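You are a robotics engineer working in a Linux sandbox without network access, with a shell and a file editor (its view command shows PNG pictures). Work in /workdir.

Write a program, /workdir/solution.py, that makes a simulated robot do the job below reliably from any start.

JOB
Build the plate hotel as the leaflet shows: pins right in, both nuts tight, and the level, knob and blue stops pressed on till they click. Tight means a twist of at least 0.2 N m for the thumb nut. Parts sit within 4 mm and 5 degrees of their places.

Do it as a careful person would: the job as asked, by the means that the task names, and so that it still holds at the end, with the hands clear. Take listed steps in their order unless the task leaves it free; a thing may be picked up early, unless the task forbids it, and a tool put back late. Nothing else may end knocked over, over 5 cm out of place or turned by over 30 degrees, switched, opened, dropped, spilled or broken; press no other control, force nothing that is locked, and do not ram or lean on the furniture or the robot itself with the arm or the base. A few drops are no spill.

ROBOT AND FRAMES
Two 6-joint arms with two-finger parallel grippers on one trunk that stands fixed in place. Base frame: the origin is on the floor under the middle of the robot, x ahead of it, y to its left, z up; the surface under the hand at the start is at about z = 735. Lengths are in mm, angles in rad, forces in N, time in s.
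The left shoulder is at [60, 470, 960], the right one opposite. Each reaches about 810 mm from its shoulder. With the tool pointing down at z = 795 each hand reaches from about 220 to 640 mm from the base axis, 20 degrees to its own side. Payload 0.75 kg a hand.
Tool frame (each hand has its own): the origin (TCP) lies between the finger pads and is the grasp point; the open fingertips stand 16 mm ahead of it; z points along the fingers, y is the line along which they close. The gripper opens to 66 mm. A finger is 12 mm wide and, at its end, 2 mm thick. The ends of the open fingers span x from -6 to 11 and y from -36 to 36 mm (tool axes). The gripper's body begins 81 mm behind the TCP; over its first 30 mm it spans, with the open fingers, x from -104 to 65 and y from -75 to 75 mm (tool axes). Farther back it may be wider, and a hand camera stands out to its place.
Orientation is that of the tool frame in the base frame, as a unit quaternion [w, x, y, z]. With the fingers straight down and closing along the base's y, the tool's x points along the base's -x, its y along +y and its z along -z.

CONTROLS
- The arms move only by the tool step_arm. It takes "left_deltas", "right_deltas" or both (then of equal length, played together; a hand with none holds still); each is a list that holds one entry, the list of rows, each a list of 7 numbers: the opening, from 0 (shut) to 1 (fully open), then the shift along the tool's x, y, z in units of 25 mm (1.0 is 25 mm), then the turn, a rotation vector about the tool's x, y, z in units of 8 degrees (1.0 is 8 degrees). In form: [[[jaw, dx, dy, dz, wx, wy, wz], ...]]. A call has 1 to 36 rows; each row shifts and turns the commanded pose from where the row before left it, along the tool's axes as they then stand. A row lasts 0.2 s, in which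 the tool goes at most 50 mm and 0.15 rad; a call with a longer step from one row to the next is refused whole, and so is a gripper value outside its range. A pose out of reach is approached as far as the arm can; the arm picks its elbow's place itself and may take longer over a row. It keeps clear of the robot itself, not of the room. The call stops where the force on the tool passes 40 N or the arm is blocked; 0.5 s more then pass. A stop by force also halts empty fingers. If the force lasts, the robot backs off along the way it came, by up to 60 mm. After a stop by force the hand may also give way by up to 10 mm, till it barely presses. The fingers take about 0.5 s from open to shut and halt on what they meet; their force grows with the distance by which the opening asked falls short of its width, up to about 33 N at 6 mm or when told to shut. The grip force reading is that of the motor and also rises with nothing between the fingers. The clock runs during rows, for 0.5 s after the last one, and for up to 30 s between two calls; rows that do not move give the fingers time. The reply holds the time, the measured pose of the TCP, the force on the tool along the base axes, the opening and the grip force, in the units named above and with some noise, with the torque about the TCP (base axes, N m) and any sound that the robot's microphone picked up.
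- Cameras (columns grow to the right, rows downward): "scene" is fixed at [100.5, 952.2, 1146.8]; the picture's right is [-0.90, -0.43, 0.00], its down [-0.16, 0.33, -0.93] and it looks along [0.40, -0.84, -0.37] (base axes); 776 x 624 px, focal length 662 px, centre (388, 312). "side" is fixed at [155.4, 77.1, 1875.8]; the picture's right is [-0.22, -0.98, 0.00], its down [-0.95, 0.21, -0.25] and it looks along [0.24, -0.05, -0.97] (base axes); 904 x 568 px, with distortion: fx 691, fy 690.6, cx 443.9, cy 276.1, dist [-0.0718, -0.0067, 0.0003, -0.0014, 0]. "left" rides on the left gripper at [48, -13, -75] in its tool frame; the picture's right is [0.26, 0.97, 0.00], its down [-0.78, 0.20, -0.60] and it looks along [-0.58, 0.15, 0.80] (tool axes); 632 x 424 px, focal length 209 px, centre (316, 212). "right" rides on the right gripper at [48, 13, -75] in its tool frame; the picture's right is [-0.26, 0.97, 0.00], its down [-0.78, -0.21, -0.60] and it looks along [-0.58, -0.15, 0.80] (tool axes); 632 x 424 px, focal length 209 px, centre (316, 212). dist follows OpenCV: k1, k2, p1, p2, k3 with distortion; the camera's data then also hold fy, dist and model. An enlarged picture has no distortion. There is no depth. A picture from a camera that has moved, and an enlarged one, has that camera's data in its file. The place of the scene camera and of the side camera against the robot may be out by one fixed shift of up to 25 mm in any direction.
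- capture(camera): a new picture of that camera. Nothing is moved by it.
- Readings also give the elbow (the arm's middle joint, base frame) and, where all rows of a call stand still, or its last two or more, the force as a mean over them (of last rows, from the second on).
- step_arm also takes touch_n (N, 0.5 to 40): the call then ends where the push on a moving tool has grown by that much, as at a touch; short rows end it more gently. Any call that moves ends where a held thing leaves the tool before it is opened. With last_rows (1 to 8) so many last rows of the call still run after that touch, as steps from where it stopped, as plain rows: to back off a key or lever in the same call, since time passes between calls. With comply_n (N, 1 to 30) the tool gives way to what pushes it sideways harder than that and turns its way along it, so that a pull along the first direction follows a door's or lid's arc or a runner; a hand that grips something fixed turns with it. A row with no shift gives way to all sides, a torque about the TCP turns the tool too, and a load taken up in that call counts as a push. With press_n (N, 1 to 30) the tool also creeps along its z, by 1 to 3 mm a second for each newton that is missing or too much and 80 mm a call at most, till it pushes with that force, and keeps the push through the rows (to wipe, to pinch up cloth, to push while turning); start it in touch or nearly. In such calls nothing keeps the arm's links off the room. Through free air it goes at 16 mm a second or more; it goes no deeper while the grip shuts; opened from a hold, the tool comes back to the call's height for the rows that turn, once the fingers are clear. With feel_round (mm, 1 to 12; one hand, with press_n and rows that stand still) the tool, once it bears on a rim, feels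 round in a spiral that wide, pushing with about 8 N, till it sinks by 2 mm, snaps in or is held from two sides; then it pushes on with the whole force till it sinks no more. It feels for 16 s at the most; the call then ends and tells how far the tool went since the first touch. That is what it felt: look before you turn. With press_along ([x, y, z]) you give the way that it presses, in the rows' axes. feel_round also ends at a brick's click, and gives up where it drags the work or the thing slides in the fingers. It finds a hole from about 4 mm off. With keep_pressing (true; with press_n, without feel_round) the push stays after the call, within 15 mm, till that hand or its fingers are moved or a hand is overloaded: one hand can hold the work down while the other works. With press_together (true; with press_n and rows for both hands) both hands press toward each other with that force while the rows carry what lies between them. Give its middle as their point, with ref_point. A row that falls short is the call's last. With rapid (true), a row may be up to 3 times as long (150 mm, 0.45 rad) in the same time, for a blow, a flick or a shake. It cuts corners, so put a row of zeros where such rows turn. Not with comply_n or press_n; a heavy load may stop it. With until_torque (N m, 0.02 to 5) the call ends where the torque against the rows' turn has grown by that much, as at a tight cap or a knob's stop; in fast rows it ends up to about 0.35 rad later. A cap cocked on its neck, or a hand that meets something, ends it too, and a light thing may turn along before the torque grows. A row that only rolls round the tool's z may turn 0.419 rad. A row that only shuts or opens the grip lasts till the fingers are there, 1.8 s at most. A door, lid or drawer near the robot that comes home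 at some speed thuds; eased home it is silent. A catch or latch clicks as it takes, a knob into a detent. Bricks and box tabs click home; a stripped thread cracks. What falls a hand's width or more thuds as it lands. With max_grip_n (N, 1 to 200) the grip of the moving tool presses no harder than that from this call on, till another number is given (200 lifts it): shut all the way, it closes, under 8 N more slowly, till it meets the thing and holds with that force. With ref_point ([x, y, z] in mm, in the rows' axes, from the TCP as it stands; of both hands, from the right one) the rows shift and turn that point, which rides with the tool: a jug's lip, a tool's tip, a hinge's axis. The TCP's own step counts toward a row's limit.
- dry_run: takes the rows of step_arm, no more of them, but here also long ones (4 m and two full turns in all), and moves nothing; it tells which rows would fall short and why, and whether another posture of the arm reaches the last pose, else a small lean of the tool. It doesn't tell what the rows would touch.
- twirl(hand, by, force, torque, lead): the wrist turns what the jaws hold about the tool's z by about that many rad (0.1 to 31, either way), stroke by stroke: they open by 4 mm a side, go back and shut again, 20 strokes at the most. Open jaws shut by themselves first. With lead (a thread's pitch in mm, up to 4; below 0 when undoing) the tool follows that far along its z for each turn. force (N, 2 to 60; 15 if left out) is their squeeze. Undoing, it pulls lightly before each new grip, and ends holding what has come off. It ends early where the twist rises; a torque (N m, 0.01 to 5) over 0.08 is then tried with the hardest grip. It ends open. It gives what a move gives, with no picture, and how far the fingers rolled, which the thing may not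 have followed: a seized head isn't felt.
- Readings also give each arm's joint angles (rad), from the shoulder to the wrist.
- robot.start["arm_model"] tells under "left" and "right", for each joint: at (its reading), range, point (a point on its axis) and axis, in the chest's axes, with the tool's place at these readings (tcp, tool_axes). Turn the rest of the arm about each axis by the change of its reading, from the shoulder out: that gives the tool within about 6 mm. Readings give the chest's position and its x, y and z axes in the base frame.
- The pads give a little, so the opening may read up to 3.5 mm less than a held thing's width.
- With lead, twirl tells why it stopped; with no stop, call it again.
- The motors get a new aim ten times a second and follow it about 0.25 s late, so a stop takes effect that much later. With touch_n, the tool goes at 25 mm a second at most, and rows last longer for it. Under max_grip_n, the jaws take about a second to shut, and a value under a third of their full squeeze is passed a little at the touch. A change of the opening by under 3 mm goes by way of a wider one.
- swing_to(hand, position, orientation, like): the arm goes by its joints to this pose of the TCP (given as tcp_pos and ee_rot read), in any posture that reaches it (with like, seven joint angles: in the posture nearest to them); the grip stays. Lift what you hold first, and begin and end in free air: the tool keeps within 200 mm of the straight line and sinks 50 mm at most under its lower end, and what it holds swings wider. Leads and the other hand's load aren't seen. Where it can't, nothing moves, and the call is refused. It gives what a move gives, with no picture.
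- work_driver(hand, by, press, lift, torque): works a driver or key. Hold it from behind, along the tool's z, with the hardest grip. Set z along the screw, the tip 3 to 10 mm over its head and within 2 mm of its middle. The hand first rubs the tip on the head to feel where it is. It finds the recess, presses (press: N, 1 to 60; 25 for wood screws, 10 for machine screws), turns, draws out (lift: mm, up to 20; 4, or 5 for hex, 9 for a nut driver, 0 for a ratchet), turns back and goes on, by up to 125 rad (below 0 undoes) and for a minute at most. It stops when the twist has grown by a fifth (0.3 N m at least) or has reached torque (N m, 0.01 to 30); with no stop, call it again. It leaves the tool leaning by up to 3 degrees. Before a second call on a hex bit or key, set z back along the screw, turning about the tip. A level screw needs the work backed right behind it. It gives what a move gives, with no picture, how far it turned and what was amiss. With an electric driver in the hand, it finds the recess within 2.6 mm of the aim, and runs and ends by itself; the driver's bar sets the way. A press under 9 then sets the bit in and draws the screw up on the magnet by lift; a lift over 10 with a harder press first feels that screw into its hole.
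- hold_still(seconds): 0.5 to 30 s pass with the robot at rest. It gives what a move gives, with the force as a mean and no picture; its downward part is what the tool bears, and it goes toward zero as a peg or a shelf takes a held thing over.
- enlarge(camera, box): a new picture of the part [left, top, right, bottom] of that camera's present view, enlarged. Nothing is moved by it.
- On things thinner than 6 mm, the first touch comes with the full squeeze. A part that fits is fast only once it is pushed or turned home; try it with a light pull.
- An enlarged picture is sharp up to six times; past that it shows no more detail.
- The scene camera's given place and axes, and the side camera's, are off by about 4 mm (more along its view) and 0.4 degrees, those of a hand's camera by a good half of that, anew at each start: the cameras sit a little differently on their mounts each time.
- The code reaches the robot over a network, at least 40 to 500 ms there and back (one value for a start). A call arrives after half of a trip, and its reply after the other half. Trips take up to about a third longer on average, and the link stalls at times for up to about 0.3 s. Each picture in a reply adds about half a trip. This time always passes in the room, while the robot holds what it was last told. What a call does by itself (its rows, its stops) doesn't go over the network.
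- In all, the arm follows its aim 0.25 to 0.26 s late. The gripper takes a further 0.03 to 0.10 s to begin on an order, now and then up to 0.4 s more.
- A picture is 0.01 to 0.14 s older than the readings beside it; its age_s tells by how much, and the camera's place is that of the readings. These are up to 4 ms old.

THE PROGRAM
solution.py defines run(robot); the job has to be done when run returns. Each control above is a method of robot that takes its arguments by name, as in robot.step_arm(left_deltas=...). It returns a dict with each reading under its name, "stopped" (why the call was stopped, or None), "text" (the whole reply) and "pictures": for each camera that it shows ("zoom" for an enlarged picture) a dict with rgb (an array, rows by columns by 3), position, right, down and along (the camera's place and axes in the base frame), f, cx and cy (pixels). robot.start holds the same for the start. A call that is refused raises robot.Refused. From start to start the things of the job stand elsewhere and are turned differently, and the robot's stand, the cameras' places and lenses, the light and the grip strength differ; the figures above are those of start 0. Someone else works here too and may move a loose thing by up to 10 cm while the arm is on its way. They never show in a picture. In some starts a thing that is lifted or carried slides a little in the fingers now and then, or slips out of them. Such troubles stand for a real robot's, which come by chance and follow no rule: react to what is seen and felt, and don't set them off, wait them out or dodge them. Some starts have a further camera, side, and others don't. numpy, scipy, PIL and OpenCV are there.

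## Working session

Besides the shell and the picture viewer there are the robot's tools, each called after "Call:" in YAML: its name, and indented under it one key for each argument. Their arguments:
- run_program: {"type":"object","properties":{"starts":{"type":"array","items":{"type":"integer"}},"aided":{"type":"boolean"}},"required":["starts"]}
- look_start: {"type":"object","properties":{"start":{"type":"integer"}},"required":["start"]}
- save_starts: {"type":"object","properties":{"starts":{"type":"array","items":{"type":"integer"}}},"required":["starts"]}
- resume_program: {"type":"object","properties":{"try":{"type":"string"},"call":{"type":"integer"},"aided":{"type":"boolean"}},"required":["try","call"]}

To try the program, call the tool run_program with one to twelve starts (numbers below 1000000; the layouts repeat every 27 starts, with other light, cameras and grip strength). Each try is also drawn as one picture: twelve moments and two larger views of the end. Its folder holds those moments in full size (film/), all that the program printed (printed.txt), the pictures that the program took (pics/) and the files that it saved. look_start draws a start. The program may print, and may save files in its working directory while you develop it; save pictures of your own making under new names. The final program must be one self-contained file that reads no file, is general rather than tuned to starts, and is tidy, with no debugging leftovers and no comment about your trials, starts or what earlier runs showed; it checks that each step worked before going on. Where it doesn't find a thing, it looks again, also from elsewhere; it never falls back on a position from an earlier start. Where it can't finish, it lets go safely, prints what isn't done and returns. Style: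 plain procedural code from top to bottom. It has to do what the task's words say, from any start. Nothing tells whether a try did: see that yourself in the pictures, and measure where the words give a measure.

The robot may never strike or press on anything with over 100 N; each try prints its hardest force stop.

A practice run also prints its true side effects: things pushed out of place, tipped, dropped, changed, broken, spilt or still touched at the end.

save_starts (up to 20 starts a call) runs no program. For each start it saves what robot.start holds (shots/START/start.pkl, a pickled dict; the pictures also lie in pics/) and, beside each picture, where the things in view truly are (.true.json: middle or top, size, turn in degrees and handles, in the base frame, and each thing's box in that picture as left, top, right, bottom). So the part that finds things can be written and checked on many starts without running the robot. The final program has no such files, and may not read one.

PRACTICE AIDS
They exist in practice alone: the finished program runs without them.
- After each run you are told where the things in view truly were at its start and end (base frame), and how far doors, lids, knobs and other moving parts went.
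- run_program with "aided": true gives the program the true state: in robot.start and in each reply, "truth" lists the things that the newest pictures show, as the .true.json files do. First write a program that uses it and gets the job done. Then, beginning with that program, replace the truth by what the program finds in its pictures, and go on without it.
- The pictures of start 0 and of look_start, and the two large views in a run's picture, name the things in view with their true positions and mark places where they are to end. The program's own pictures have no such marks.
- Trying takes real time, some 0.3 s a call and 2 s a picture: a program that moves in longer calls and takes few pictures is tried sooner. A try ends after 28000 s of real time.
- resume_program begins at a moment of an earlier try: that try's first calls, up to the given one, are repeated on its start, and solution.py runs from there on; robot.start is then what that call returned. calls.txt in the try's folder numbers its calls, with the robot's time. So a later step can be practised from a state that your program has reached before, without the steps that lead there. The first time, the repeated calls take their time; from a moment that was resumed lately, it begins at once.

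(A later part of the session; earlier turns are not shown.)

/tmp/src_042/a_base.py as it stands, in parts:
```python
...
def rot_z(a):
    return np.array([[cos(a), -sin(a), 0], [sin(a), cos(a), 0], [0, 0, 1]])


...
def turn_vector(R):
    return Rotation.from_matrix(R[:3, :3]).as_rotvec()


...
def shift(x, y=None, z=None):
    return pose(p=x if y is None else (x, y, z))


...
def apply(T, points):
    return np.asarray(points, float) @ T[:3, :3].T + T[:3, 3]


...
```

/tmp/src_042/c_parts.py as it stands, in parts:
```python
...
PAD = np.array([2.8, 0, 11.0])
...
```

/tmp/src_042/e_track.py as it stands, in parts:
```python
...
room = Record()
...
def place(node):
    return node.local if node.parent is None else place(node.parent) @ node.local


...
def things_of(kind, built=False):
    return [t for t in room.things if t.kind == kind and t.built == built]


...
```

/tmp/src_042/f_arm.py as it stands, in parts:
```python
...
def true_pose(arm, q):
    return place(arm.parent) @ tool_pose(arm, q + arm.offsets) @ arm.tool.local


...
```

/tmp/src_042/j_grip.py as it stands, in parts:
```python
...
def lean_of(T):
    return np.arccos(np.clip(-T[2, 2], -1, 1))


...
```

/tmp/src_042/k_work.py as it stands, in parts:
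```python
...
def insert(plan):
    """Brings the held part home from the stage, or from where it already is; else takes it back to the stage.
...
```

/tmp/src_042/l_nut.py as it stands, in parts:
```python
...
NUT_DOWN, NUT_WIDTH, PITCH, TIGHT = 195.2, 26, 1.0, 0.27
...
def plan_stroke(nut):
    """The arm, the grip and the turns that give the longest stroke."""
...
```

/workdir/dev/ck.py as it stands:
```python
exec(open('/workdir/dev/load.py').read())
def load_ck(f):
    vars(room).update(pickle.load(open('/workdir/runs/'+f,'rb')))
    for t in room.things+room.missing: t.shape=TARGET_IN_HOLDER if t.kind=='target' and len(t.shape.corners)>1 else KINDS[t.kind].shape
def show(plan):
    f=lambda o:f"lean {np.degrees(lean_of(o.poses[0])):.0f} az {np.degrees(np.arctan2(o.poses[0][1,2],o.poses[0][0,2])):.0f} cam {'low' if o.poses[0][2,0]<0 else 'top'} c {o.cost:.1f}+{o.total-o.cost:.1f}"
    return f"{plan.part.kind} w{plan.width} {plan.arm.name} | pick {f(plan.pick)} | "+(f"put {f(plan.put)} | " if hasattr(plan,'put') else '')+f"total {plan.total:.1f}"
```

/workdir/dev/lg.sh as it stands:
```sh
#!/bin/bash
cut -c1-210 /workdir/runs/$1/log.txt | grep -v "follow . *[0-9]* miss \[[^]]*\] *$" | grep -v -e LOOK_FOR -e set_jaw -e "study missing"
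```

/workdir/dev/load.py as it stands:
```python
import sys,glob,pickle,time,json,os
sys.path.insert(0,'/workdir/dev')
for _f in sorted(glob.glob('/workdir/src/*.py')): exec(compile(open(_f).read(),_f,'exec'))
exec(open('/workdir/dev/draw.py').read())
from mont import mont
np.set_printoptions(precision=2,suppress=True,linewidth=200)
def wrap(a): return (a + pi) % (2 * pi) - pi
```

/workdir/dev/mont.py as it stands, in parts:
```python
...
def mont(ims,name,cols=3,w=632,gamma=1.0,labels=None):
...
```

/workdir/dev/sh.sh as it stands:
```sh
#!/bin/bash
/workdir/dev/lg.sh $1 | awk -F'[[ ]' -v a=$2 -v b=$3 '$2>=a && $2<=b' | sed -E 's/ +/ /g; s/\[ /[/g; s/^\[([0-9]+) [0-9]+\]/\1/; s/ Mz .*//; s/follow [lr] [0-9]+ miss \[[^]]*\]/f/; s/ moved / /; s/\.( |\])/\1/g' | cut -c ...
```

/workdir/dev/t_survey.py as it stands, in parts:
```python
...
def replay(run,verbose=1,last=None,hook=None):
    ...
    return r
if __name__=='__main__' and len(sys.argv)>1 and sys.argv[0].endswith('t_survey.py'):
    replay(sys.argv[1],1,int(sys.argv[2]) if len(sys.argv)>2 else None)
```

```bash
cd /workdir; cat > dev/t_survey_all.py <<'E'
exec(open('/workdir/dev/t_survey.py').read().split("if __name__")[0])
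for run in sys.argv[1:]:
    bad=[]
    def hook(arm,pics,n):
        bad.extend(f'{n}{arm.name[0]}:{x}' for x in room.notes if '!' in x and int(x.split('/')[1])>80)
    try: replay(run,0,32,hook)
    except Exception as e: print(run,'ERR',repr(e)[:80]);continue
    print(run,[np.degrees(a.offsets)[3:].round().tolist() for a in room.arms],[t.kind for t in room.missing],bad,flush=True)
E
(OMP_NUM_THREADS=1 OPENBLAS_NUM_THREADS=1 python dev/t_survey_all.py $(cd runs; ls -d 044_* 043_* 040_* 042_*) > /tmp/surv.txt 2>&1 &) ; bash dev/sh.sh 044_start109 440 506 | cut -c1-200; cat src/l_nut.py
```

```text
440 SCREW_DOWN None
440 PLAN nut@[569 -144] right -> [478 -43 951] | pick lean 15 az -15 cam low c 0.1+0.1 | put lean 15 az 45 cam low c 0.8+0.0 | total 1.7 0.1
444 see nut True [-0.3 -1.9 0.4] 9.9 n 65 0.74/41/3 0.74/44/2 0.71/42/1
449 GRASP True
452 see nut True [0.5 -0.1 0.8] 0.3 n 49 0.67/29/2 0.68/30/1 0.68/31/0
452 TAKE True
453 f off [0.3 -2 34.2] rot [0.4 -0.4 0.2] w 25.1 F [-8 -8 -3]
453 CARRY True
455 see nut True [0 0.1 -0.3] 0.2 n 51 0.63/32/3 0.70/34/0 0.78/34/1
455 see upright True [-0.6 -0.7 -0 ] 0.5 n 177 0.89/168/2 0.84/159/1 0.85/160/0
456 f off [-1 2.4 15.9] rot [-0.1 0.1 -0.1] w 25.1 F [9 9 2]
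458 see nut True [0 0 -0.1] 0.1 n 51 0.67/33/1 0.71/34/0 0.70/33/0
458 see upright True [-0.2 -0.3 0 ] 0.2 n 192 0.84/174/1 0.84/171/0 0.85/171/0
459 f off [1.3 0.6 11.7] rot [-0.2 -0 -0.1] w 25.1 F [8 9 2]
460 f off [0.6 0.1 7.3] rot [0.3 -0.1 0 ] w 25.1 F [1 2 2]
461 shove None w 25.1 off [-1.4 -0 6.5] rot [-0.1 0.7 0.1] w 25.1 F [-2 -4 1]
462 relax None w 25.1 off [-2 0.7 7.2] rot [-0.1 0.9 0.1] w 25.1 F [5 5 2]
464 see nut True [0 0.1 -0.1] 0.1 n 51 0.69/31/1 0.74/32/0 0.68/32/0
464 see upright True [-0.2 -0.1 -0.1] 0.1 n 184 0.82/171/1 0.82/172/0 0.80/170/0
465 f off [0.7 -0.4 18.8] rot [0.1 0.3 0.1] w 25.1 F [-7 -7 -3]
467 see nut True [0 0 -0] 0.1 n 51 0.69/33/0 0.75/35/0 0.67/33/0
467 see upright True [0.3 0.1 -0 ] 0.1 n 186 0.84/166/1 0.82/164/1 0.81/162/0
468 f off [-0.4 -0.4 11.9] rot [-0.2 -0.3 -0.2] w 25.1 F [2 3 3]
469 f off [0.3 0 10.6] rot [0.1 0.1 0.3] w 25.1 F [6 6 2]
470 f off [1.1 -0.2 10.3] rot [-0 0.3 0.1] w 25.1 F [7 8 1]
471 shove None w 25.2 off [0.6 0.2 -0.2] rot [-0.1 -0.1 -0.3] w 25.2 F [0 1 -1]
473 see nut True [0 -0 -0.1] 0.0 n 51 0.69/34/1 0.67/33/0 0.71/33/0
473 see upright True [-0 -0.5 0.1] 0.1 n 183 0.83/182/1 0.81/179/0 0.81/180/0
474 shove None w 25.2 off [0.1 -0.6 -0.3] rot [-0.1 0.2 -0.2] w 25.2 F [-0 -0 -1]
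475 press None w 25.2 off [-0.1 -2.5 -0.4] rot [-0.2 -0.3 -0.4] w 25.2 F [-3 -2 -1]
476 relax None w 25.2 off [0.2 -3.1 -0.3] rot [-0.3 -0.4 -0.4] w 25.2 F [-2 -2 -1]
478 see nut True [-0 -0 0.1] 0.0 n 52 0.69/33/0 0.65/33/0 0.67/32/0
478 see upright True [-1 0.2 -0.2] 0.3 n 191 0.79/168/19 0.77/171/1 0.77/171/0
478 PUSH_HOME True
478 INSERT True
482 see nut True [1.9 -0.3 0.6] 0.2 n 66 0.77/44/8 0.78/42/1 0.86/45/0
482 STROKE right 20 37.5
485 see bar True [0 3.1 0.8] 0.4 n 120 0.94/124/10 0.96/127/3 0.94/125/0
485 see upright True [1 -0.6 0 ] 0.6 n 52 0.81/45/4 0.77/53/1 0.79/54/0
485 see nut True [0.2 -0.7 -0.7] 0.3 n 76 0.83/56/4 0.82/55/1 0.82/55/0
485 HEIGHT_OF_NUT 6.199710042828656
488 see bar True [0.4 2 0.9] 0.1 n 88 0.93/89/6 0.92/92/2 0.92/91/0
488 see upright True [0.5 0.2 -0 ] 0.2 n 99 0.91/106/3 0.88/107/1 0.87/104/0
488 see nut True [0.4 0.1 0.1] 0.3 n 80 0.89/61/2 0.89/62/2 0.88/62/0
488 HEIGHT_OF_NUT 6.186476402327713
490 bear_on True w 24.4 
491 reply ['heard: thud']
495 glide FAILED
495 glide FAILED
495 glide FAILED
495 glide FAILED
495 SCREW_DOWN None
495 STROKE right 19 29.999999999999993
498 see bar True [1.5 0.9 0.1] 0.5 n 72 0.97/100/9 0.95/105/3 0.95/108/0
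498 see upright True [0.1 -0.1 0.1] 0.1 n 64 0.84/65/0 0.83/66/1 0.81/62/1
498 see nut False [0 0 -0] 0.0 n 73 0.21/11/1 0.18/12/14 0.21/12/2
498 HEIGHT_OF_NUT None
501 see bar True [-0 -0.1 0.5] 0.2 n 130 0.94/145/2 0.91/144/1 0.92/146/0
501 see upright True [-0 -0.1 0 ] 0.1 n 108 0.80/111/1 0.83/113/2 0.51/60/6
501 see nut False [0 0 0] 0.0 n 79 0.14/8/3 0.23/14/8 0.44/19/4
501 HEIGHT_OF_NUT None
506 glide FAILED
506 glide FAILED
506 glide FAILED
506 glide FAILED
506 SCREW_DOWN None
506 STROKE right 19 29.999999999999993
# ---------------------------------------------------------------- screwing a nut down
# The hand cannot reach the studs from straight above. It leans, and swings round the stud in strokes.

NUT_DOWN, NUT_WIDTH, PITCH, TIGHT = 195.2, 26, 1.0, 0.27


def stroke_for(arm, stud, grip, obstacles):
    """The longest run of clockwise turns of this grip about the stud that the arm can swing through."""
    best, run, last = [], [], None
    for angle in -np.arange(80) * radians(7.5):
        q = joints_for(arm, stud @ pose(rot_z(angle)) @ grip)
        if q is not None:
            bodies = arm_bodies(arm, q, NUT_WIDTH + SPARE)
            if awkwardness(q) > 0.7 or gap(bodies[2:4], obstacles, 12) < 12 or gap(bodies[:2], obstacles, 1) < 1:
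                q = None
        if q is None or (run and np.abs(q - last).max() > 0.3):
            run = []
        if q is not None:
            run, last = run + [angle], q
        best = max(best, run[:20], key=len)
    return best


def plan_stroke(nut):
    """The arm, the grip and the turns that give the longest stroke."""
    stud = place(nut.parent) @ shift(0, 0, NUT_DOWN)
    obstacles = all_but([nut])
    return max((Record(arm=arm, grip=grip, turns=stroke_for(arm, stud, grip, obstacles))
                for arm in room.arms for grip, _ in grips_of("nut") if lean_of(grip) < radians(48)),
               key=lambda stroke: len(stroke.turns) - lean_of(stroke.grip))


def swing(stroke, nut, turns, lower=0):
    """The joint angles for these turns of the grip about the stud; the last step is slowed."""
    stud = place(nut.parent) @ shift(0, 0, nut.local[2, 3] - lower)
    turns = [*turns[:-1], *np.interp([0.55, 0.85, 1], [0, 1], turns[-2:])]
    path = [joints_for(stroke.arm, stud @ pose(rot_z(angle)) @ stroke.grip) for angle in turns]
    return [q for q in path if q is not None] or [stroke.arm.q]


def height_of_nut(arm, nut):
    """Looks at the nut. Returns how far it stands above the tie bar, or None if it is not on the stud."""
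    pictures = look_over(arm, [centre_of(nut)], 35)
    loosen(nut, np.diag([0, 0, 0.4, 0, 0, 0]))
    seen = [follow_up(arm, pictures, thing) for thing in (things_of("bar", True)[0], nut.parent, nut)]
    return nut.local[2, 3] - NUT_DOWN if seen[2] else None


def screw_down(nut):
    """Turns the nut till it sits on the bar and twice in a row resists with the tight torque."""
    stroke = plan_stroke(nut)
    arm, turns, stalls, height = stroke.arm, stroke.turns, 0, None
    park(other_arm(arm))
    arm.jaw = NUT_WIDTH + SPARE
    if len(turns) < 5 or not (travel(arm, swing(stroke, nut, turns[1::-1], -22)[-1])):
        return False
    height_of_nut(arm, nut)
    glide(arm, true_pose(arm, swing(stroke, nut, turns[1::-1])[-1]))
    for count in range(int(16 * pi / PITCH / (turns[0] - turns[-1])) + 15):
        if count % 5 == 0 or stalls or height is None:
            height = height_of_nut(arm, nut)
        steer(arm, true_pose(arm, swing(stroke, nut, turns[1::-1])[-1]), PAD, 2.5, 2)
        set_jaw(arm, 0)
        before, gripped = place(arm.tool), holds(arm, NUT_WIDTH)
        steps = np.arange(turns[0], turns[-1], -0.04)[1:25] if stalls else turns[1:]
        free = not gripped or bear_on(arm, swing(stroke, nut, steps, 1.5), until_torque=TIGHT)
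        turned = norm(turn_vector(inv(before) @ place(arm.tool)))
        nut.local[2, 3] = max(NUT_DOWN, nut.local[2, 3] - PITCH * turned / (2 * pi))
        stalls = 0 if free else stalls + 1
        set_jaw(arm, NUT_WIDTH + SPARE)
        if not gripped or (stalls > 1 and height is not None and height < 1.8) or stalls > 5:
            break
        back = [angle for angle in turns[::-1] if turns[0] - angle < turned - 0.05]
        follow(arm, swing(stroke, nut, [turns[0] - turned] + back + turns[:1] * (not back)))
    let_go(arm, NUT_WIDTH + SPARE)
    nut.fast = gripped and 1 < stalls <= 5
```

```bash
cd /workdir; awk -F'[][ ]' '$2>=478 && $2<=496' runs/044_start109/log.txt | cut -c1-200; sed -n 110,202p src/f_arm.py; cat > dev/pc.py <<'E'
"""python dev/pc.py run call... -> v/a.png"""
import sys,glob,os,cv2
sys.path.insert(0,'/workdir/dev')
from mont import mont
D=f'/workdir/runs/{sys.argv[1]}/'
calls=[int(l.split()[0]) for l in open(D+'calls.txt') if l.split()[3] in('capture','enlarge')]
files=sorted((f for f in glob.glob(D+'pics/*.png') if not os.path.basename(f).startswith('000')),key=lambda f:int(os.path.basename(f).split('_')[0]))
m=dict(zip(calls,files));ns=[int(n) for n in sys.argv[2:] if int(n) in m]
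mont([cv2.imread(m[n]) for n in ns],'/workdir/v/a.png',cols=3 if len(ns)>4 else 2,w=500 if len(ns)>4 else 632,gamma=0.8,labels=[str(n) for n in ns])
E
python dev/pc.py 044_start109 478 482 485 488 494 498
```

```text
[478 914]     see nut True moved [-0.  -0.   0.1] 0.0 n 52 0.69/33/0 0.65/33/0 0.67/32/0
[478 914]     see upright True moved [-1.   0.2 -0.2] 0.3 n 191 0.79/168/19 0.77/171/1 0.77/171/0
[478 914]    PUSH_HOME True
[478 914]   INSERT True
[479 916]    set_jaw None w 37.9 
[480 919]     follow r  7 miss [ 0.3 -0.2 -2.2] 
[482 919]    see nut True moved [ 1.9 -0.3  0.6] 0.2 n 66 0.77/44/8 0.78/42/1 0.86/45/0
[482 919]   RELEASE None
[482 919]  IS_DONE False
[482 919]  IS_DONE True
[482 919]   CHECKPOINT 482 screw
[482 919]   STROKE right 20 37.5
[483 924]    follow r  14 miss [ 2.5 -0.6  1.4] 
[485 924]    see bar True moved [0.  3.1 0.8] 0.4 n 120 0.94/124/10 0.96/127/3 0.94/125/0
[485 924]    see upright True moved [ 1.  -0.6  0. ] 0.6 n 52 0.81/45/4 0.77/53/1 0.79/54/0
[485 924]    see nut True moved [ 0.2 -0.7 -0.7] 0.3 n 76 0.83/56/4 0.82/55/1 0.82/55/0
[485 924]   HEIGHT_OF_NUT 6.199710042828656
[486 927]    follow r  3 miss [ 0.8 -0.4  0.3] 
[488 927]    see bar True moved [0.4 2.  0.9] 0.1 n 88 0.93/89/6 0.92/92/2 0.92/91/0
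[488 927]    see upright True moved [ 0.5  0.2 -0. ] 0.2 n 99 0.91/106/3 0.88/107/1 0.87/104/0
[488 927]    see nut True moved [0.4 0.1 0.1] 0.3 n 80 0.89/61/2 0.89/62/2 0.88/62/0
[488 927]   HEIGHT_OF_NUT 6.186476402327713
[489 929]   set_jaw None w 24.4 
[490 935]   bear_on True w 24.4 
[491 936]        reply ['heard: thud']
[491 936]   set_jaw None w 40.3 
[492 941]   follow r  22 miss [-1.8  0.4 -0.2] 
[493 942]   set_jaw None w 0.0 
[494 944]   set_jaw None w 40.0 
[495 945]   set_jaw None w 37.9 
[495 945]   glide FAILED
[495 945]   glide FAILED
[495 945]   glide FAILED
[495 945]   glide FAILED
[495 945]  SCREW_DOWN None
[495 945]  IS_DONE False
[495 945]  IS_DONE True
[495 945]   CHECKPOINT 495 screw
[495 945]   STROKE right 19 29.999999999999993
[496 948]    follow r  7 miss [-1.3 -0.   1.5] 
    count = 1
    while True:
        path = [a + (b - a) * k / count for k in range(count + 1)]
        poses = [tool_pose(arm, q) for q in path]
        moves = np.array([twist_of(inv(A) @ B) for A, B in zip(poses, poses[1:])])
        excess = max(norm(moves[:, :3], axis=1).max() / length, norm(moves[:, 3:], axis=1).max() / angle)
        if excess <= 1:
            return path[1:]
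        count = int(count * excess) + 1


def play(moves, **options):
    """Plays pairs of an arm and its commanded joint angles. Returns False if the robot stopped the move."""
    for first in range(0, len(moves[0][1]), 36):
        rows, before = {}, [arm.aim for arm in room.arms]
        for arm, aims in moves:
            for q in aims[first:first + 36]:
                step = twist_of(inv(tool_pose(arm, arm.aim)) @ tool_pose(arm, q))
                row = [float(v) for v in (arm.jaw / OPEN, *step[:3] / 25, *step[3:] / radians(8))]
                rows.setdefault(arm.name + "_deltas", [[]])[0].append(row)
                arm.aim = q
        try:
            reply = take_reply(room.robot.step_arm(**rows, **options))
        except room.robot.Refused:
            room.arms[0].aim, room.arms[1].aim = before
            return False
        if reply["stopped"] or "out of reach" in reply["text"]:
            for arm, _ in moves:
                stand_easy(arm)
            return False
    return True


def command(arm, aims, **options):
    return play([(arm, [q for a, b in zip([arm.aim] + aims, aims) for q in steps_between(arm, a, b, 48, 0.147)])],
                **options)


def aims_for(arm, path):
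    """The commanded joint angles that take the arm along the path."""
    aims = []
    for q in path:
        moving = np.abs(q - arm.goal) > 4e-4
        arm.goal, arm.strain = np.where(moving, q, arm.goal), np.where(moving, np.sign(q - arm.goal), arm.strain)
        sag, band = sag_and_band(arm.goal)
        aims.append(arm.goal + sag + band * arm.strain)
    return aims + aims[-1:]


def bear_on(arm, path, **options):
    """Commands the path of joint angles, even if something holds the tool back."""
    return command(arm, aims_for(arm, path), **options)


def follow(arm, path):
    """Moves through free air along the path of joint angles."""
    sag, band = sag_and_band(arm.q)
    arm.goal, arm.strain = arm.q, np.clip((arm.aim - arm.q - sag) / band, -1, 1)
    done = bear_on(arm, path)
    sag, band = sag_and_band(arm.q)
    arm.goal, arm.aim = arm.q, arm.q + sag + band * arm.strain
    return done


def slackened(arm, aims):
    """The aims, and after a pause one without the lead against friction: so nothing creeps on between calls."""
    arm.strain = np.zeros(6)
    return aims + aims[-1:] * 2 + [arm.goal + sag_and_band(arm.goal)[0]]


def shove(arm, path):
    """Pushes along the path of joint angles, if there is one, as far as the tool will go."""
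    command(arm, slackened(arm, aims_for(arm, path or [arm.q])))


def press(arm, wrench):
    """Pushes with this force and torque (N and N mm, in the tool's frame) from where the tool is."""
    spring = jacobian(arm, arm.q).T @ wrench / STIFFNESS
    sag, band = sag_and_band(arm.q)
    arm.goal = arm.q + spring
    aim = arm.goal + sag + band * np.tanh(spring / band)
    command(arm, slackened(arm, [arm.aim + (aim - arm.aim) * share for share in (1 / 3, 2 / 3, 1, 1)]))


def relax(arm):
    """Takes all push off the tool, which stays where it is."""
    command(arm, [arm.q + sag_and_band(arm.q)[0]] * 2)
    arm.goal, arm.strain = arm.q, np.zeros(6)


def set_jaw(arm, width, rows=1):
    arm.jaw = float(np.clip(width, 0, OPEN))
    command(arm, [arm.aim] * rows)
```

View /workdir/v/a.png

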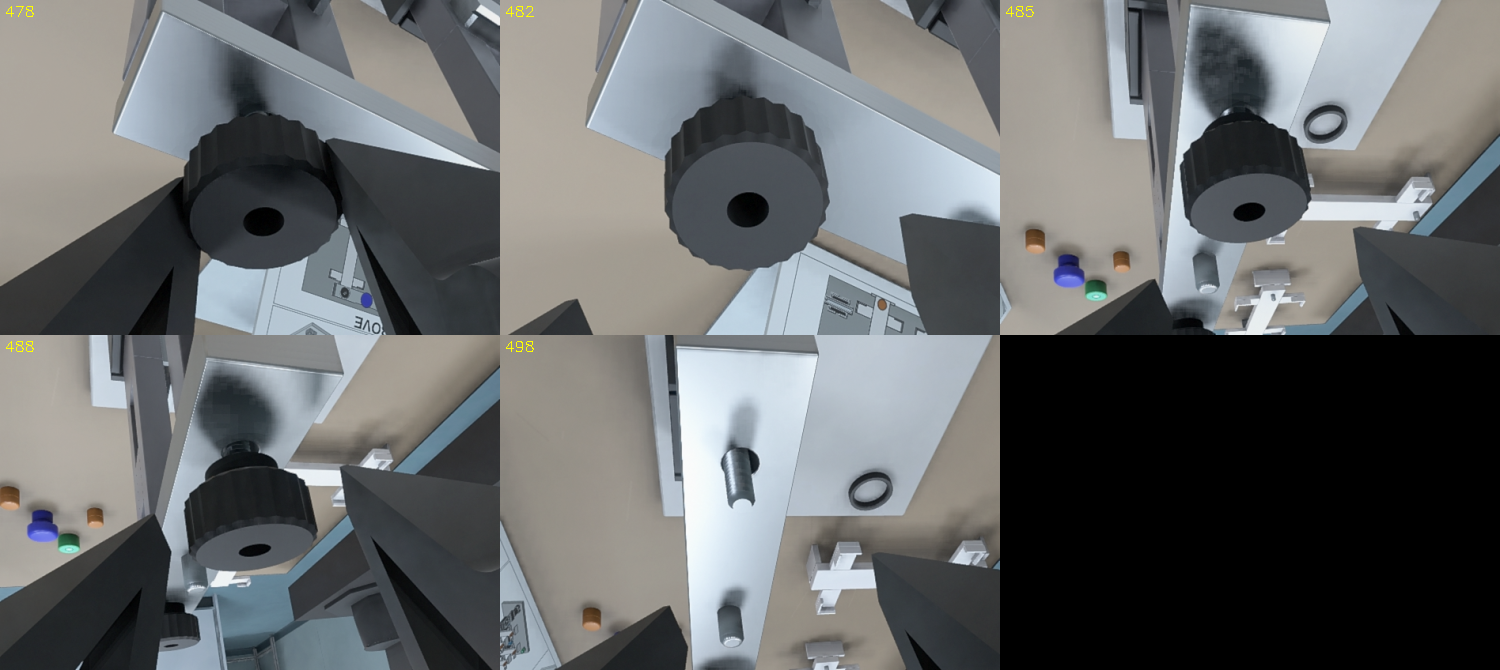

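```bash
cd /workdir; cat > /tmp/a.py <<'E'
exec(open('/workdir/dev/ck.py').read())
def moves(run):
    f=open(f'/workdir/runs/{run}/moves.pkl','rb');out=[]
    while True:
        try: out.append(pickle.load(f))
        except EOFError: return out
load_ck('044_start109/ck_495.pkl')
arm=room.arms[1];nut=[t for t in things_of('nut',True) if not t.fast][0]
stud=place(nut.parent)@shift(0,0,NUT_DOWN);print(stud[:3,3],np.degrees(turn_vector(stud[:3,:3]@rot_z(pi/2))))
s=plan_stroke(nut)
for m in moves('044_start109'):
    if 923<m[7]<942:
        for tag,q in(('from',m[1][0]),('goal',m[2][-1]),('got',m[3])):
            T=true_pose(arm,q);print(round(m[7]),tag,'pad',apply(T,PAD)-stud[:3,3],'lean',round(np.degrees(lean_of(T)),1),'az',round(np.degrees(np.arctan2(T[1,2],T[0,2]))),'y-tilt',round(np.degrees(T[2,1]),1),q)
        print('   F',m[5])
E
python /tmp/a.py; cat /tmp/surv.txt | cut -c1-250
```

```text
[477.81 -43.66 944.36] [ 0.25  0.35 -0.55]
924 from pad [-13.63 -11.49  66.84] lean 15.1 az 43 y-tilt 0.1 [ 0.83  0.66  0.74 -0.04  1.42  0.05]
924 goal pad [-1.81 -0.3  42.05] lean 37.4 az 115 y-tilt -0.2 [ 0.61  0.85  0.59  0.62  1.52 -1.38]
924 got pad [ 0.75 -0.85 43.45] lean 37.5 az 114 y-tilt -0.5 [ 0.61  0.85  0.58  0.62  1.52 -1.38]
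   F [-8.2, -5.8, -2.5]
927 from pad [ 1.17 -1.67 43.42] lean 37.5 az 114 y-tilt -0.5 [ 0.61  0.85  0.58  0.62  1.52 -1.38]
927 goal pad [-0.38  0.55 19.67] lean 37.8 az 119 y-tilt 0.0 [ 0.61  0.92  0.53  0.63  1.56 -1.44]
927 got pad [ 0.4   0.14 19.95] lean 37.5 az 119 y-tilt 0.1 [ 0.61  0.92  0.52  0.62  1.56 -1.44]
   F [-7.0, -5.2, -1.6]
941 from pad [-0.72  0.23 22.36] lean 37.1 az -22 y-tilt 0.4 [ 1.03  0.83  0.68 -0.67  1.45  1.4 ]
941 goal pad [ 0.13 -0.03 18.84] lean 37.9 az 120 y-tilt 0.2 [ 0.61  0.93  0.52  0.63  1.57 -1.44]
941 got pad [-1.65  0.33 18.61] lean 37.8 az 120 y-tilt 0.3 [ 0.61  0.92  0.54  0.63  1.56 -1.45]
   F [-7.6, -5.4, -1.8]
```

```bash
cd /workdir; cat > dev/t_strokes.py <<'E'
"""Pad's end of stroke against its start, for the first strokes of each nut."""
exec(open('/workdir/dev/ck.py').read())
import re
def moves(run):
    f=open(f'/workdir/runs/{run}/moves.pkl','rb');out=[]
    while True:
        try: out.append(pickle.load(f))
        except EOFError: return out
for run in sys.argv[1:]:
    log=open(f'/workdir/runs/{run}/log.txt').read().split('\n');M=moves(run);k=-1;state=None
    for l in log:
        if ' follow ' in l: k+=1
        m=re.search(r'CHECKPOINT (\d+) screw',l)
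        if m:
            load_ck(f'{run}/ck_{m[1]}.pkl');state=[];head=f'{run} {m[1]}'
        elif state is not None and 'STROKE' in l: head+=' '+l.split('STROKE')[1][:16]
        elif state is not None and 'bear_on' in l:
            a,b=M[k],M[k+1] if k+1<len(M) else M[k];arm=room.arms[a[0]=='right']
            state.append((apply(true_pose(arm,b[1][0]),PAD)-apply(true_pose(arm,a[3]),PAD))[2])
            if len(state)==1: head+=f' q2 {a[3][2]:.2f}'
        elif state is not None and 'SCREW_DOWN' in l:
            if state: print(head,len(state),np.round(state[:8],1))
            state=None
E
python dev/t_strokes.py $(cd runs; ls -d 044_* 040_*); cat /tmp/surv.txt | cut -c1-250
```

```text
040_start100 603  right 19 29.999 q2 0.54 18 [-0.  -0.6 -1.  -0.6 -0.6 -1.8 -1.8 -1.6]
040_start100 736  left 13 37.5 q2 0.62 26 [-0.6 -0.3 -1.1 -1.   0.8 -0.2  0.1 -0. ]
040_start57 302  right 19 37.5 q2 0.70 18 [-3.4 -1.3 -2.3 -0.  -4.2 -2.5 -2.1  0.2]
040_start57 446  left 12 37.5 q2 0.53 28 [-2.6 -3.  -1.4  0.8  0.   0.1 -3.  -1.1]
040_start58 269  right 19 37.5 q2 0.61 18 [-5.6 -7.1  1.  -2.1 -1.2 -2.4 -3.9  0.6]
040_start58 408  left 13 37.5 q2 0.72 26 [ 1.1 -2.1 -0.7 -0.  -6.2 -0.1 -1.1 -0.7]
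040_start81 643  right 18 37.5 q2 0.59 19 [ 0.7 -0.4 -0.1 -0.9 -0.3 -0.2 -0.4 -0.5]
040_start81 784  left 16 37.5 q2 0.69 21 [ 0.4 -1.  -2.1 -0.2  0.4  0.  -0.2  0.5]
040_start91 351  left 17 37.5 q2 0.72 20 [-0.3 -3.5 -3.  -0.9 -2.9 -2.8 -0.2 -0.7]
040_start91 480  right 20 14.999 q2 0.65 17 [-0.8 -0.8  0.  -0.4 -0.8 -1.5 -0.7 -0.6]
040_start92 478  right 20 37.5 q2 0.62 17 [-1.2 -5.   0.2 -0.2 -0.1 -2.9  0.1 -1.8]
040_start92 595  left 14 37.5 q2 0.74 24 [-0.1 -0.1 -0.1 -0.1 -0.6  0.1  0.2  0.3]
040_start96 538  right 20 29.999 q2 0.60 17 [-2.1  0.1 -2.  -2.7 -0.4 -1.3 -0.3 -1.8]
040_start96 654  left 14 37.5 q2 0.66 24 [-3.2  1.1 -0.8 -2.9 -1.2 -0.4 -1.  -1.5]
044_start102 286  right 19 37.5 q2 0.71 18 [ 1.4  0.2 -1.5 -1.9  0.2 -1.3 -0.6 -0.1]
044_start102 429  left 20 14.9999 q2 0.57 17 [ 4.1 -0.8 -1.3 -1.1  2.9  0.  -0.6 -1. ]
044_start103 306  right 18 37.5 q2 0.63 19 [-2.  -0.2  0.4 -0.7 -0.5 -0.3  0.5 -3.1]
044_start103 432  left 13 37.5 q2 0.71 26 [-1.9  0.3 -1.5  0.1  0.  -2.5 -2.4 -1.8]
044_start104 264  right 19 37.5 q2 0.64 18 [-0.  -0.  -0.  -0.5  0.1  0.9 -0.4  0.2]
044_start104 387  left 13 37.5 q2 0.68 26 [-1.6  0.4 -1.1 -1.6 -1.6 -0.5 -1.2 -2. ]
044_start106 297  right 18 37.5 q2 0.67 19 [ 0.2  0.2 -0.1 -0.1 -0.1  0.5  0.1  0.4]
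044_start106 425  left 14 37.5 q2 0.53 24 [-1.3 -1.6 -0.5  0.3 -0.3 -1.3 -4.8 -0.7]
044_start107 296  left 20 22.5000 q2 0.63 17 [-0.2 -0.1 -0.1 -0.2 -0.4 -0.2 -0.6 -0.5]
044_start107 422  right 19 37.5 q2 0.66 18 [-0.2 -0.   0.1  0.1  0.6 -0.2 -0.6 -0.5]
044_start108 519  right 19 37.5 q2 0.67 18 [-5.1 -1.1 -3.9 -2.3 -2.5 -3.2 -2.7 -2.5]
044_start108 656  left 15 37.5 q2 0.63 22 [-5.3 -0.9 -0.2 -1.8 -1.3 -1.8 -0.9 -0.5]
044_start109 354  left 20 22.5000 q2 0.63 17 [-0.7 -1.2 -1.3 -1.3 -1.1 -0.8 -1.2 -1. ]
044_start109 482  right 20 37.5 q2 0.52 1 [2.3]
040_start100 [[3.0, 4.0, 2.0], [0.0, -2.0, -1.0]] [] []
```

```bash
cd /workdir; bash dev/sh.sh 044_start104 706 804 | cut -c1-170
```

```text
706 see stop True [-0.1 0.2 0.1] 0.6 n 53 0.98/38/1 0.97/27/1 1.00/27/0
706 PLAN nest@[310 217] left -> [431 24 869] | pick lean 22 az 0 cam top c 0.4+0.4 | put lean 23 az -1 cam top c 0.0+0.0 | total 1.3 0.1s
710 see nest True [0 -1 0.5] 0.1 n 404 0.88/337/1 0.88/339/1 0.88/339/1
713 GRASP True
715 see nest True [0.4 0.3 -0 ] 0.6 n 344 0.88/283/4 0.88/280/2 0.86/277/0
715 TAKE True
716 f off [-0 -26.6 29.4] rot [0 -0.1 -0.2] w 29.6 F [-4 6 -2]
716 CARRY True
718 see nest True [0.1 0.1 -0 ] 0.1 n 344 0.88/270/1 0.86/266/0 0.86/266/0
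718 see upright True [-1.6 -0.1 -1.6] 0.1 n 59 0.90/48/5 0.88/50/2 0.90/51/1
719 f off [0.3 -0.2 33.8] rot [-0.2 -0.1 -0.2] w 29.6 F [-5 6 -2]
721 see nest True [0 -0 -0] 0.1 n 328 0.87/255/0 0.88/258/0 0.87/258/0
721 see upright True [-0.6 0.2 -0 ] 0.1 n 16 0.81/10/2 0.87/10/0 0.87/10/0
722 f off [0.6 0.7 29.5] rot [-0.1 0 0.1] w 29.6 F [-1 0 0]
723 f off [-0.2 0.6 25.2] rot [0.4 0.1 0.2] w 29.6 F [5 -8 -1]
724 shove None w 29.6 off [0.4 -0.9 16.7] rot [-0.1 -0.3 -0.1] w 29.6 F [2 -3 -2]
726 see nest True [0.5 -0.1 -1.8] 3.3 n 344 0.60/192/12 0.83/247/3 0.83/249/1
726 see upright True [-0.2 -0.2 0.7] 0.2 n 52 0.90/36/2 0.88/35/2 0.92/37/6
727 f off [0.5 -1.8 33.1] rot [-0.4 -0 -0.1] w 29.6 F [-5 8 -2]
729 see nest True [0 -0 -0.1] 0.4 n 317 0.81/243/2 0.84/251/1 0.84/253/0
729 see upright True [-0.1 -0 -0 ] 0.0 n 17 0.88/12/0 0.88/11/0 0.82/11/0
730 f off [0.3 -0.1 28.4] rot [0 -0.3 -0 ] w 29.6 F [-1 1 -1]
731 f off [-1.3 0.5 23.1] rot [0.1 0.4 0.1] w 29.6 F [1 -2 0]
732 f off [0.4 -0.8 22.4] rot [-0.2 0.2 -0.2] w 29.6 F [3 -4 -2]
733 f off [1.1 0.4 24 ] rot [0.1 -0.3 0 ] w 29.6 F [6 -8 -2]
734 shove None w 29.6 off [-0.2 0.5 17.3] rot [0.2 -0.1 0.1] w 29.6 F [1 -1 -1]
736 see nest True [-0 0 -0] 0.1 n 333 0.81/248/0 0.81/251/0 0.82/251/0
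736 see upright True [-0 -0.2 -1.7] 1.0 n 37 0.81/24/0 0.93/30/6 0.95/31/2
737 f off [0.3 0.2 33.3] rot [-0.2 -0 0 ] w 29.6 F [-5 7 -2]
739 see nest True [0 0 0] 0.1 n 318 0.81/245/1 0.82/247/1 0.82/246/0
739 see upright True [0.1 -0.1 0 ] 0.0 n 18 0.89/12/0 0.83/12/0 0.83/12/0
740 f off [-0.4 0.4 28.2] rot [0.3 -0.1 0.1] w 29.6 F [7 -8 -2]
741 f off [1 -0 28.3] rot [0.3 -0.3 0 ] w 29.6 F [-2 2 -0]
742 f off [-0.6 -0.9 23.8] rot [-0.3 0.2 -0 ] w 29.6 F [-4 6 -2]
743 f off [-0.5 0.5 24 ] rot [0.2 0.2 -0.1] w 29.6 F [5 -6 -1]
744 f off [0.7 -0.1 24 ] rot [0 -0.3 0.2] w 29.6 F [2 -1 -4]
745 shove None w 29.6 off [-0.2 -1.3 16.8] rot [-0.2 0.2 -0.3] w 29.6 F [-0 -0 -2]
747 see nest True [0.7 -0.1 -2.4] 4.3 n 334 0.58/184/13 0.84/249/2 0.85/253/1
747 see upright True [0.3 -0.2 0.7] 0.6 n 49 0.92/36/2 0.96/36/1 0.96/36/0
748 f off [-1.1 0.1 29.5] rot [-0.3 0.3 0.1] w 29.6 F [-3 4 -1]
750 see nest True [-0 0 0.1] 0.3 n 313 0.84/248/3 0.86/253/1 0.85/253/0
750 see upright True [0.1 0.1 -0 ] 0.0 n 28 0.75/16/0 0.75/16/0 0.75/16/0
751 f off [2.8 0.5 27.3] rot [0.1 -0.3 -0.2] w 29.6 F [-0 -2 0]
752 f off [-0.8 0.3 22.9] rot [-0.2 0.4 -0.1] w 29.6 F [-4 5 -2]
753 f off [0.1 0.4 21.4] rot [-0.1 0.2 -0 ] w 29.6 F [2 -3 -4]
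754 f off [0.6 0.3 21.6] rot [-0.2 -0 0 ] w 29.6 F [3 -5 -3]
755 shove None w 29.6 off [2.5 -0.5 18.1] rot [0.1 0 -0.4] w 29.6 F [-3 1 -2]
757 see nest True [1.7 -0.3 -4.9] 7.0 n 328 0.41/144/11 0.82/230/7 0.86/231/1
757 see upright True [1.6 0 -1.4] 0.3 n 40 0.80/26/4 0.83/24/0 0.86/24/0
757 glide FAILED
759 see nest True [-0 -0 -0] 0.1 n 321 0.81/232/0 0.81/230/0 0.84/224/0
759 see upright True [0 0.1 -0.2] 0.1 n 41 0.76/26/0 0.73/25/1 0.71/25/0
759 glide FAILED
759 glide FAILED
760 shove None w 29.6 off [4.6 0.3 26.9] rot [7.4 -0.6 -0.1] w 29.6 F [-3 0 -2]
761 relax None w 29.6 off [5.1 0.2 27.9] rot [7.4 -0.7 -0.1] w 29.6 F [-2 0 -2]
763 see nest True [0 -0 0] 0.0 n 321 0.82/233/0 0.82/234/0 0.83/221/0
763 see upright True [-0.4 0.3 -0.5] 0.0 n 36 0.64/18/4 0.69/20/3 0.62/16/3
763 glide FAILED
765 see nest True [-0 -0 -0] 0.0 n 321 0.82/233/0 0.82/231/0 0.83/218/0
765 see upright True [-0.1 -0 -0.2] 0.0 n 36 0.64/19/1 0.68/19/2 0.79/20/1
765 glide FAILED
765 glide FAILED
765 glide FAILED
765 glide FAILED
765 glide FAILED
765 glide FAILED
766 shove None w 29.6 off [6.9 -0.3 30.5] rot [7.5 -1 -0.3] w 29.6 F [-5 4 -4]
767 relax None w 29.6 off [7.3 -0.2 32.4] rot [7.6 -1.1 -0.4] w 29.6 F [-2 1 -2]
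769 see nest True [-0.1 -0 -0.1] 0.1 n 321 0.79/228/2 0.77/228/0 0.77/227/0
769 see upright True [-1 -0.2 0.2] 0.3 n 36 0.53/21/0 0.67/13/1 0.59/20/1
769 glide FAILED
771 see nest True [-0.1 -0 -0 ] 0.0 n 320 0.77/226/1 0.77/229/0 0.77/229/0
771 see upright True [0.1 -0 0 ] 0.1 n 24 0.67/13/0 0.50/14/0 0.67/12/0
771 glide FAILED
771 glide FAILED
771 glide FAILED
771 glide FAILED
771 glide FAILED
771 glide FAILED
772 shove None w 29.6 off [8.7 0.6 32.5] rot [8.2 -1.2 -1 ] w 29.6 F [4 -5 -1]
773 relax None w 29.6 off [8.6 0.2 34.3] rot [8.1 -1 -1.2] w 29.6 F [-5 6 -6]
775 see nest True [0.1 -0 0.1] 0.1 n 321 0.79/225/1 0.81/229/0 0.80/228/0
775 see upright True [0.2 0.3 -0.1] 0.4 n 26 0.69/19/1 0.62/14/1 0.72/10/0
775 glide FAILED
777 see nest True [0.1 0 0.1] 0.1 n 321 0.80/227/1 0.80/229/0 0.80/229/0
777 see upright True [0 0 -0] 0.0 n 26 0.62/18/0 0.71/14/3 0.44/5/0
777 glide FAILED
777 glide FAILED
777 glide FAILED
777 glide FAILED
777 glide FAILED
777 glide FAILED
778 shove None w 29.6 off [0.5 -0.7 18.1] rot [0.2 -0.4 -0.2] w 29.6 F [-4 3 -3]
780 see nest True [0 -0 0] 0.0 n 320 0.78/227/0 0.78/226/0 0.78/226/0
780 see upright True [-1 -0.2 0.4] 0.4 n 54 0.80/31/2 0.79/30/1 0.73/24/1
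781 shove None w 29.6 off [1.3 0.7 5.8] rot [0.3 -0.5 0.1] w 29.6 F [-9 9 -5]
782 press None w 29.6 off [0.8 1.2 5.1] rot [0.2 -0.4 0.1] w 29.6 F [1 -3 6]
783 relax None w 29.6 off [1 0.7 6.4] rot [-0 -0.5 -0 ] w 29.6 F [-6 5 -4]
785 see nest True [-0 -0 -0] 0.1 n 321 0.81/233/1 0.82/234/0 0.83/222/0
785 see upright True [0.5 0.1 -0 ] 0.1 n 51 0.71/30/2 0.71/30/1 0.83/27/1
785 PUSH_HOME False
785 glide FAILED
787 see nest True [-0 -0 0] 0.0 n 320 0.82/235/0 0.82/234/0 0.85/224/1
787 see upright True [0.1 -0 -0.1] 0.1 n 51 0.69/30/0 0.71/30/0 0.79/26/1
788 f off [0.8 0.4 9 ] rot [0.3 -0.4 -0.1] w 29.6 F [-8 7 -3]
789 f off [0.6 0.4 9 ] rot [0.1 -0 -0.2] w 29.6 F [-8 7 -3]
790 shove None w 29.6 off [0.3 0.5 11.9] rot [0.1 -0 -0.2] w 29.6 F [-4 5 -3]
792 see nest True [0 -0 0] 0.0 n 320 0.79/231/0 0.82/226/0 0.83/217/0
792 see upright True [0.2 0 0.1] 0.0 n 48 0.77/27/0 0.80/26/1 0.48/15/0
793 shove None w 29.6 off [1.2 1.1 8.4] rot [0.3 -0.5 0 ] w 29.6 F [-7 6 1]
794 press None w 29.6 off [1 0.5 8 ] rot [-0.2 -0.2 -0.1] w 29.6 F [-1 -3 1]
795 relax None w 29.6 off [1.2 0.9 14.9] rot [-0.2 -0.3 0.1] w 29.6 F [-8 8 -4]
797 see nest True [-0.1 -0 -0.4] 0.6 n 316 0.81/230/6 0.82/234/0 0.82/233/0
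797 see upright True [0.9 -0 0.1] 0.1 n 42 0.71/23/5 0.80/25/3 0.88/21/1
797 PUSH_HOME False
797 glide FAILED
798 f off [-5.6 -5.9 12.8] rot [1.7 -0.8 0.9] w 29.5 F [21 -21 -7]
798 INSERT False
799 reply ['stopped in row 3 (left hand): the force on the tool passed its limit at 40 N (the readings']
799 follow l STOPPED 43 miss [15.8 -260.8 117.3] off [-11.4 -16.1 12.8] rot [0.8 0.1 1.5] w 29.6 F [-6 7 -1]
799 travel FAILED
800 reply ['stopped in row 3 (left hand): the force on the tool passed its limit at 40 N (the readings']
800 follow l STOPPED 42 miss [8.5 -252.2 118.7] off [-21.3 -23.9 13.8] rot [0.3 0.6 2.5] w 29.6 F [-12 14 1]
800 travel FAILED
801 reply ['stopped in row 4 (left hand): the force on the tool passed its limit at 40 N (the readings']
801 follow l STOPPED 43 miss [-2.5 -241.4 117 ] off [-33.3 -35.8 11.3] rot [-0.7 1.6 3.3] w 29.8 F [-13 14 3]
801 travel FAILED
801 CARRY False
802 reply ['stopped in row 4 (left hand): the force on the tool passed its limit at 40 N (the readings']
802 follow l STOPPED 42 miss [30.3 -250.1 117.7] off [-50.6 -50.4 11.2] rot [-1.8 2.6 4.7] w 29.9 F [-17 19 7]
802 travel FAILED
803 reply ['stopped in row 9 (left hand): the arm was blocked']
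803 follow l STOPPED 39 miss [22 -244.6 114.2] off [-73.4 -66.2 4.7] rot [-3.2 -7.2 31 ] w 37.9 F [-3 4 -1]
803 travel FAILED
803 CARRY False
```

```bash
cd /workdir; cat dev/stat.py; python dev/stat.py nest '04[04]_*' | tail -70; cat /tmp/surv.txt | cut -c1-250
```

```text
import sys,re,glob
kinds=sys.argv[1].split(',');rows=[]
for d in sys.argv[2:]:
  for f in sorted(glob.glob(f'/workdir/runs/{d}/log.txt')):
    L=open(f).read().split('\n');idx=[i for i,l in enumerate(L) if ' PLAN ' in l or 'CHECKPOINT' in l and ('again' in l or 'screw' in l or 'end' in l)]+[len(L)]
    for a,b in zip(idx,idx[1:]):
        m=re.search(r'\[(\d+).*PLAN (\w+)@.*?\] (\w+) -> \[(.*?)\].*put lean (\S+) az (\S+) cam (\w+) c (\S+) \| total (\S+)',L[a])
        if not m or m[2] not in kinds: continue
        z=float(m[4].split()[2])
        if z<745: continue
        seg=L[a:b];res=[l.split()[-1] for l in seg if 'INSERT' in l]
        if not res: continue
        n=sum('shove' in l for l in seg[:[i for i,l in enumerate(seg) if 'INSERT' in l][0]])
        first=next((re.search(r'off \[(.*?)\]',l) for l in seg if 'shove' in l),None)
        rows.append((m[2],round(z/10),n,f"{f.split('/')[-2][4:]:8s}{m[1]:>5} {m[2]} z{z:.0f} {m[3][0]} lean {m[5]} az {m[6]} {m[7]} t{m[9]} pushes {n} {res[0]} first {' '.join(first[1].split()) if first else ''}"))
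import collections
c=collections.Counter((r[0],r[2]<=2) for r in rows);print(sorted(c.items()))
for r in sorted(rows):
    if r[2]>2 or len(kinds)==1: print(r[3])
[(('nest', False), 17), (('nest', True), 36)]
start100  917 nest z799 l lean 30 az -6 top t0.7 pushes 2 True first 0.1 0.8 15.3
start100  946 nest z799 r lean 30 az -6 top t1.9 pushes 2 True first 0.8 0.8 17.
start102  663 nest z799 r lean 30 az 0 top t0.8 pushes 2 True first 0.2 0.6 17.1
start103  614 nest z799 l lean 30 az -1 top t1.1 pushes 2 True first -0.3 -0.2 15.1
start104  572 nest z799 l lean 30 az -2 top t0.7 pushes 2 True first -0.3 0.2 14.9
start106  603 nest z799 l lean 23 az 0 top t1.4 pushes 2 True first 0.7 0.3 15.4
start107  719 nest z799 l lean 30 az -1 top t0.8 pushes 2 True first 0.6 0.2 16.9
start108  830 nest z799 l lean 30 az -0 top t0.7 pushes 2 True first -0.4 0.2 16.5
start108  860 nest z799 r lean 30 az -0 top t0.8 pushes 2 True first 0.3 -0. 14.7
start57   656 nest z799 l lean 30 az -4 top t0.7 pushes 2 True first 0.3 0.5 16.4
start57   689 nest z799 r lean 30 az -4 top t0.9 pushes 2 True first -0.1 0.4 16.8
start58   591 nest z799 r lean 30 az -1 top t0.7 pushes 2 True first 0.5 0.5 18.5
start58   622 nest z799 l lean 23 az 0 top t1.8 pushes 2 True first -0.4 -0.2 14.8
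start81   988 nest z798 l lean 30 az 4 top t0.8 pushes 2 True first 1.3 -0.1 13.8
start91   668 nest z799 l lean 30 az -3 top t0.9 pushes 2 True first -0.8 -0.2 15.7
start92   770 nest z799 r lean 30 az 1 top t0.8 pushes 2 True first 1.1 -0.2 16.1
start92   801 nest z798 l lean 30 az 1 top t0.8 pushes 2 True first -0.3 -0.1 14.1
start96   887 nest z799 r lean 30 az -1 top t0.8 pushes 2 True first 0.4 0.7 16.
start102  601 nest z799 l lean 30 az -1 top t0.8 pushes 3 True first 0.4 -0.2 17.6
start103  643 nest z799 r lean 23 az -1 top t1.4 pushes 3 True first -1.1 -1.7 17.9
start104  602 nest z800 r lean 30 az -1 top t0.9 pushes 3 True first -0.8 0.1 20.
start106  656 nest z799 r lean 30 az 1 top t0.8 pushes 3 True first -1.8 -0.8 18.5
start107  659 nest z799 r lean 30 az -1 top t1.6 pushes 3 True first -0.5 -0.5 18.4
start81   946 nest z799 r lean 23 az 6 top t0.8 pushes 3 True first -0.6 -0.1 20.4
start91   628 nest z799 r lean 30 az -3 top t0.8 pushes 3 True first -0.8 -0.3 19.2
start107  594 nest z799 r lean 30 az -1 top t0.7 pushes 5 False first -0.1 0.8 15.2
start96   830 nest z799 l lean 30 az -1 top t0.7 pushes 5 True first -0.6 0.6 15.8
start100 1062 nest z869 r lean 23 az -6 top t0.6 pushes 2 True first 0. 0.7 16.9
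start102  777 nest z869 l lean 23 az 0 top t0.7 pushes 2 True first -0.2 0.4 16.
start102  826 nest z869 r lean 23 az -1 top t0.8 pushes 2 True first 0.2 0.4 16.9
start103  742 nest z869 l lean 23 az -1 top t0.9 pushes 2 True first -0.5 -0.2 17.2
start104 1154 nest z868 r lean 31 az 5 top t0.8 pushes 2 True first 0.8 0.2 17.3
start106  757 nest z868 l lean 23 az 1 top t2.0 pushes 2 True first -0.2 -0.1 17.3
start106  807 nest z869 r lean 23 az 0 top t0.6 pushes 2 True first 0.8 -0.1 15.3
start107  833 nest z869 r lean 23 az -1 top t0.7 pushes 2 True first 0.6 0.1 15.4
start108  954 nest z869 r lean 23 az -1 top t0.6 pushes 2 True first 1. -0.3 17.3
start108  985 nest z869 l lean 30 az -0 top t1.6 pushes 2 True first 0.5 0. 16.7
start57   783 nest z869 l lean 23 az -3 top t0.8 pushes 2 True first -0. 0.2 15.2
start58   712 nest z869 r lean 23 az -0 top t1.0 pushes 2 True first 0.4 0.7 15.9
start81  1080 nest z869 r lean 23 az 5 top t0.8 pushes 2 True first 1.1 0. 14.1
start81  1111 nest z868 l lean 31 az 5 top t1.8 pushes 2 True first 0.8 0.4 16.
start91   769 nest z869 l lean 23 az -3 top t1.2 pushes 2 True first 0.3 0.3 18.1
start91   797 nest z869 r lean 23 az -3 top t1.2 pushes 2 True first 0.3 -0.3 16.3
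start92   896 nest z869 r lean 22 az 1 top t1.3 pushes 2 True first 0.4 -0.5 15.6
start96  1034 nest z869 r lean 23 az -1 top t1.4 pushes 2 True first 0.1 0.7 18.6
start103  793 nest z869 r lean 23 az -1 top t0.7 pushes 3 True first -0.4 -0.3 19.
start107  894 nest z868 l lean 23 az -1 top t0.8 pushes 3 True first 0.8 0.4 19.3
start100 1112 nest z869 l lean 23 az -5 top t0.6 pushes 4 True first 0.2 0.7 18.4
start96   988 nest z869 l lean 23 az -1 top t0.7 pushes 4 True first 0.4 0.6 16.
start92   926 nest z869 r lean 38 az 1 top t5.2 pushes 5 True first -1.9 0.1 18.2
start57   815 nest z869 r lean 23 az -4 top t1.1 pushes 6 True first -0.5 0.3 16.4
start58   743 nest z868 l lean 23 az 0 top t1.7 pushes 6 True first -0.9 0.1 18.
start104  706 nest z869 l lean 23 az -1 top t1.3 pushes 11 False first 0.4 -0.9 16.7
040_start100 [[3.0, 4.0, 2.0], [0.0, -2.0, -1.0]] [] []
040_start101 [[2.0, 1.0, 1.0], [3.0, 1.0, -1.0]] [] ['13l:upri!:0.63/113/1', '29r:upri!:0.63/120/2', '29r:nest!:0.63/171/1']
```

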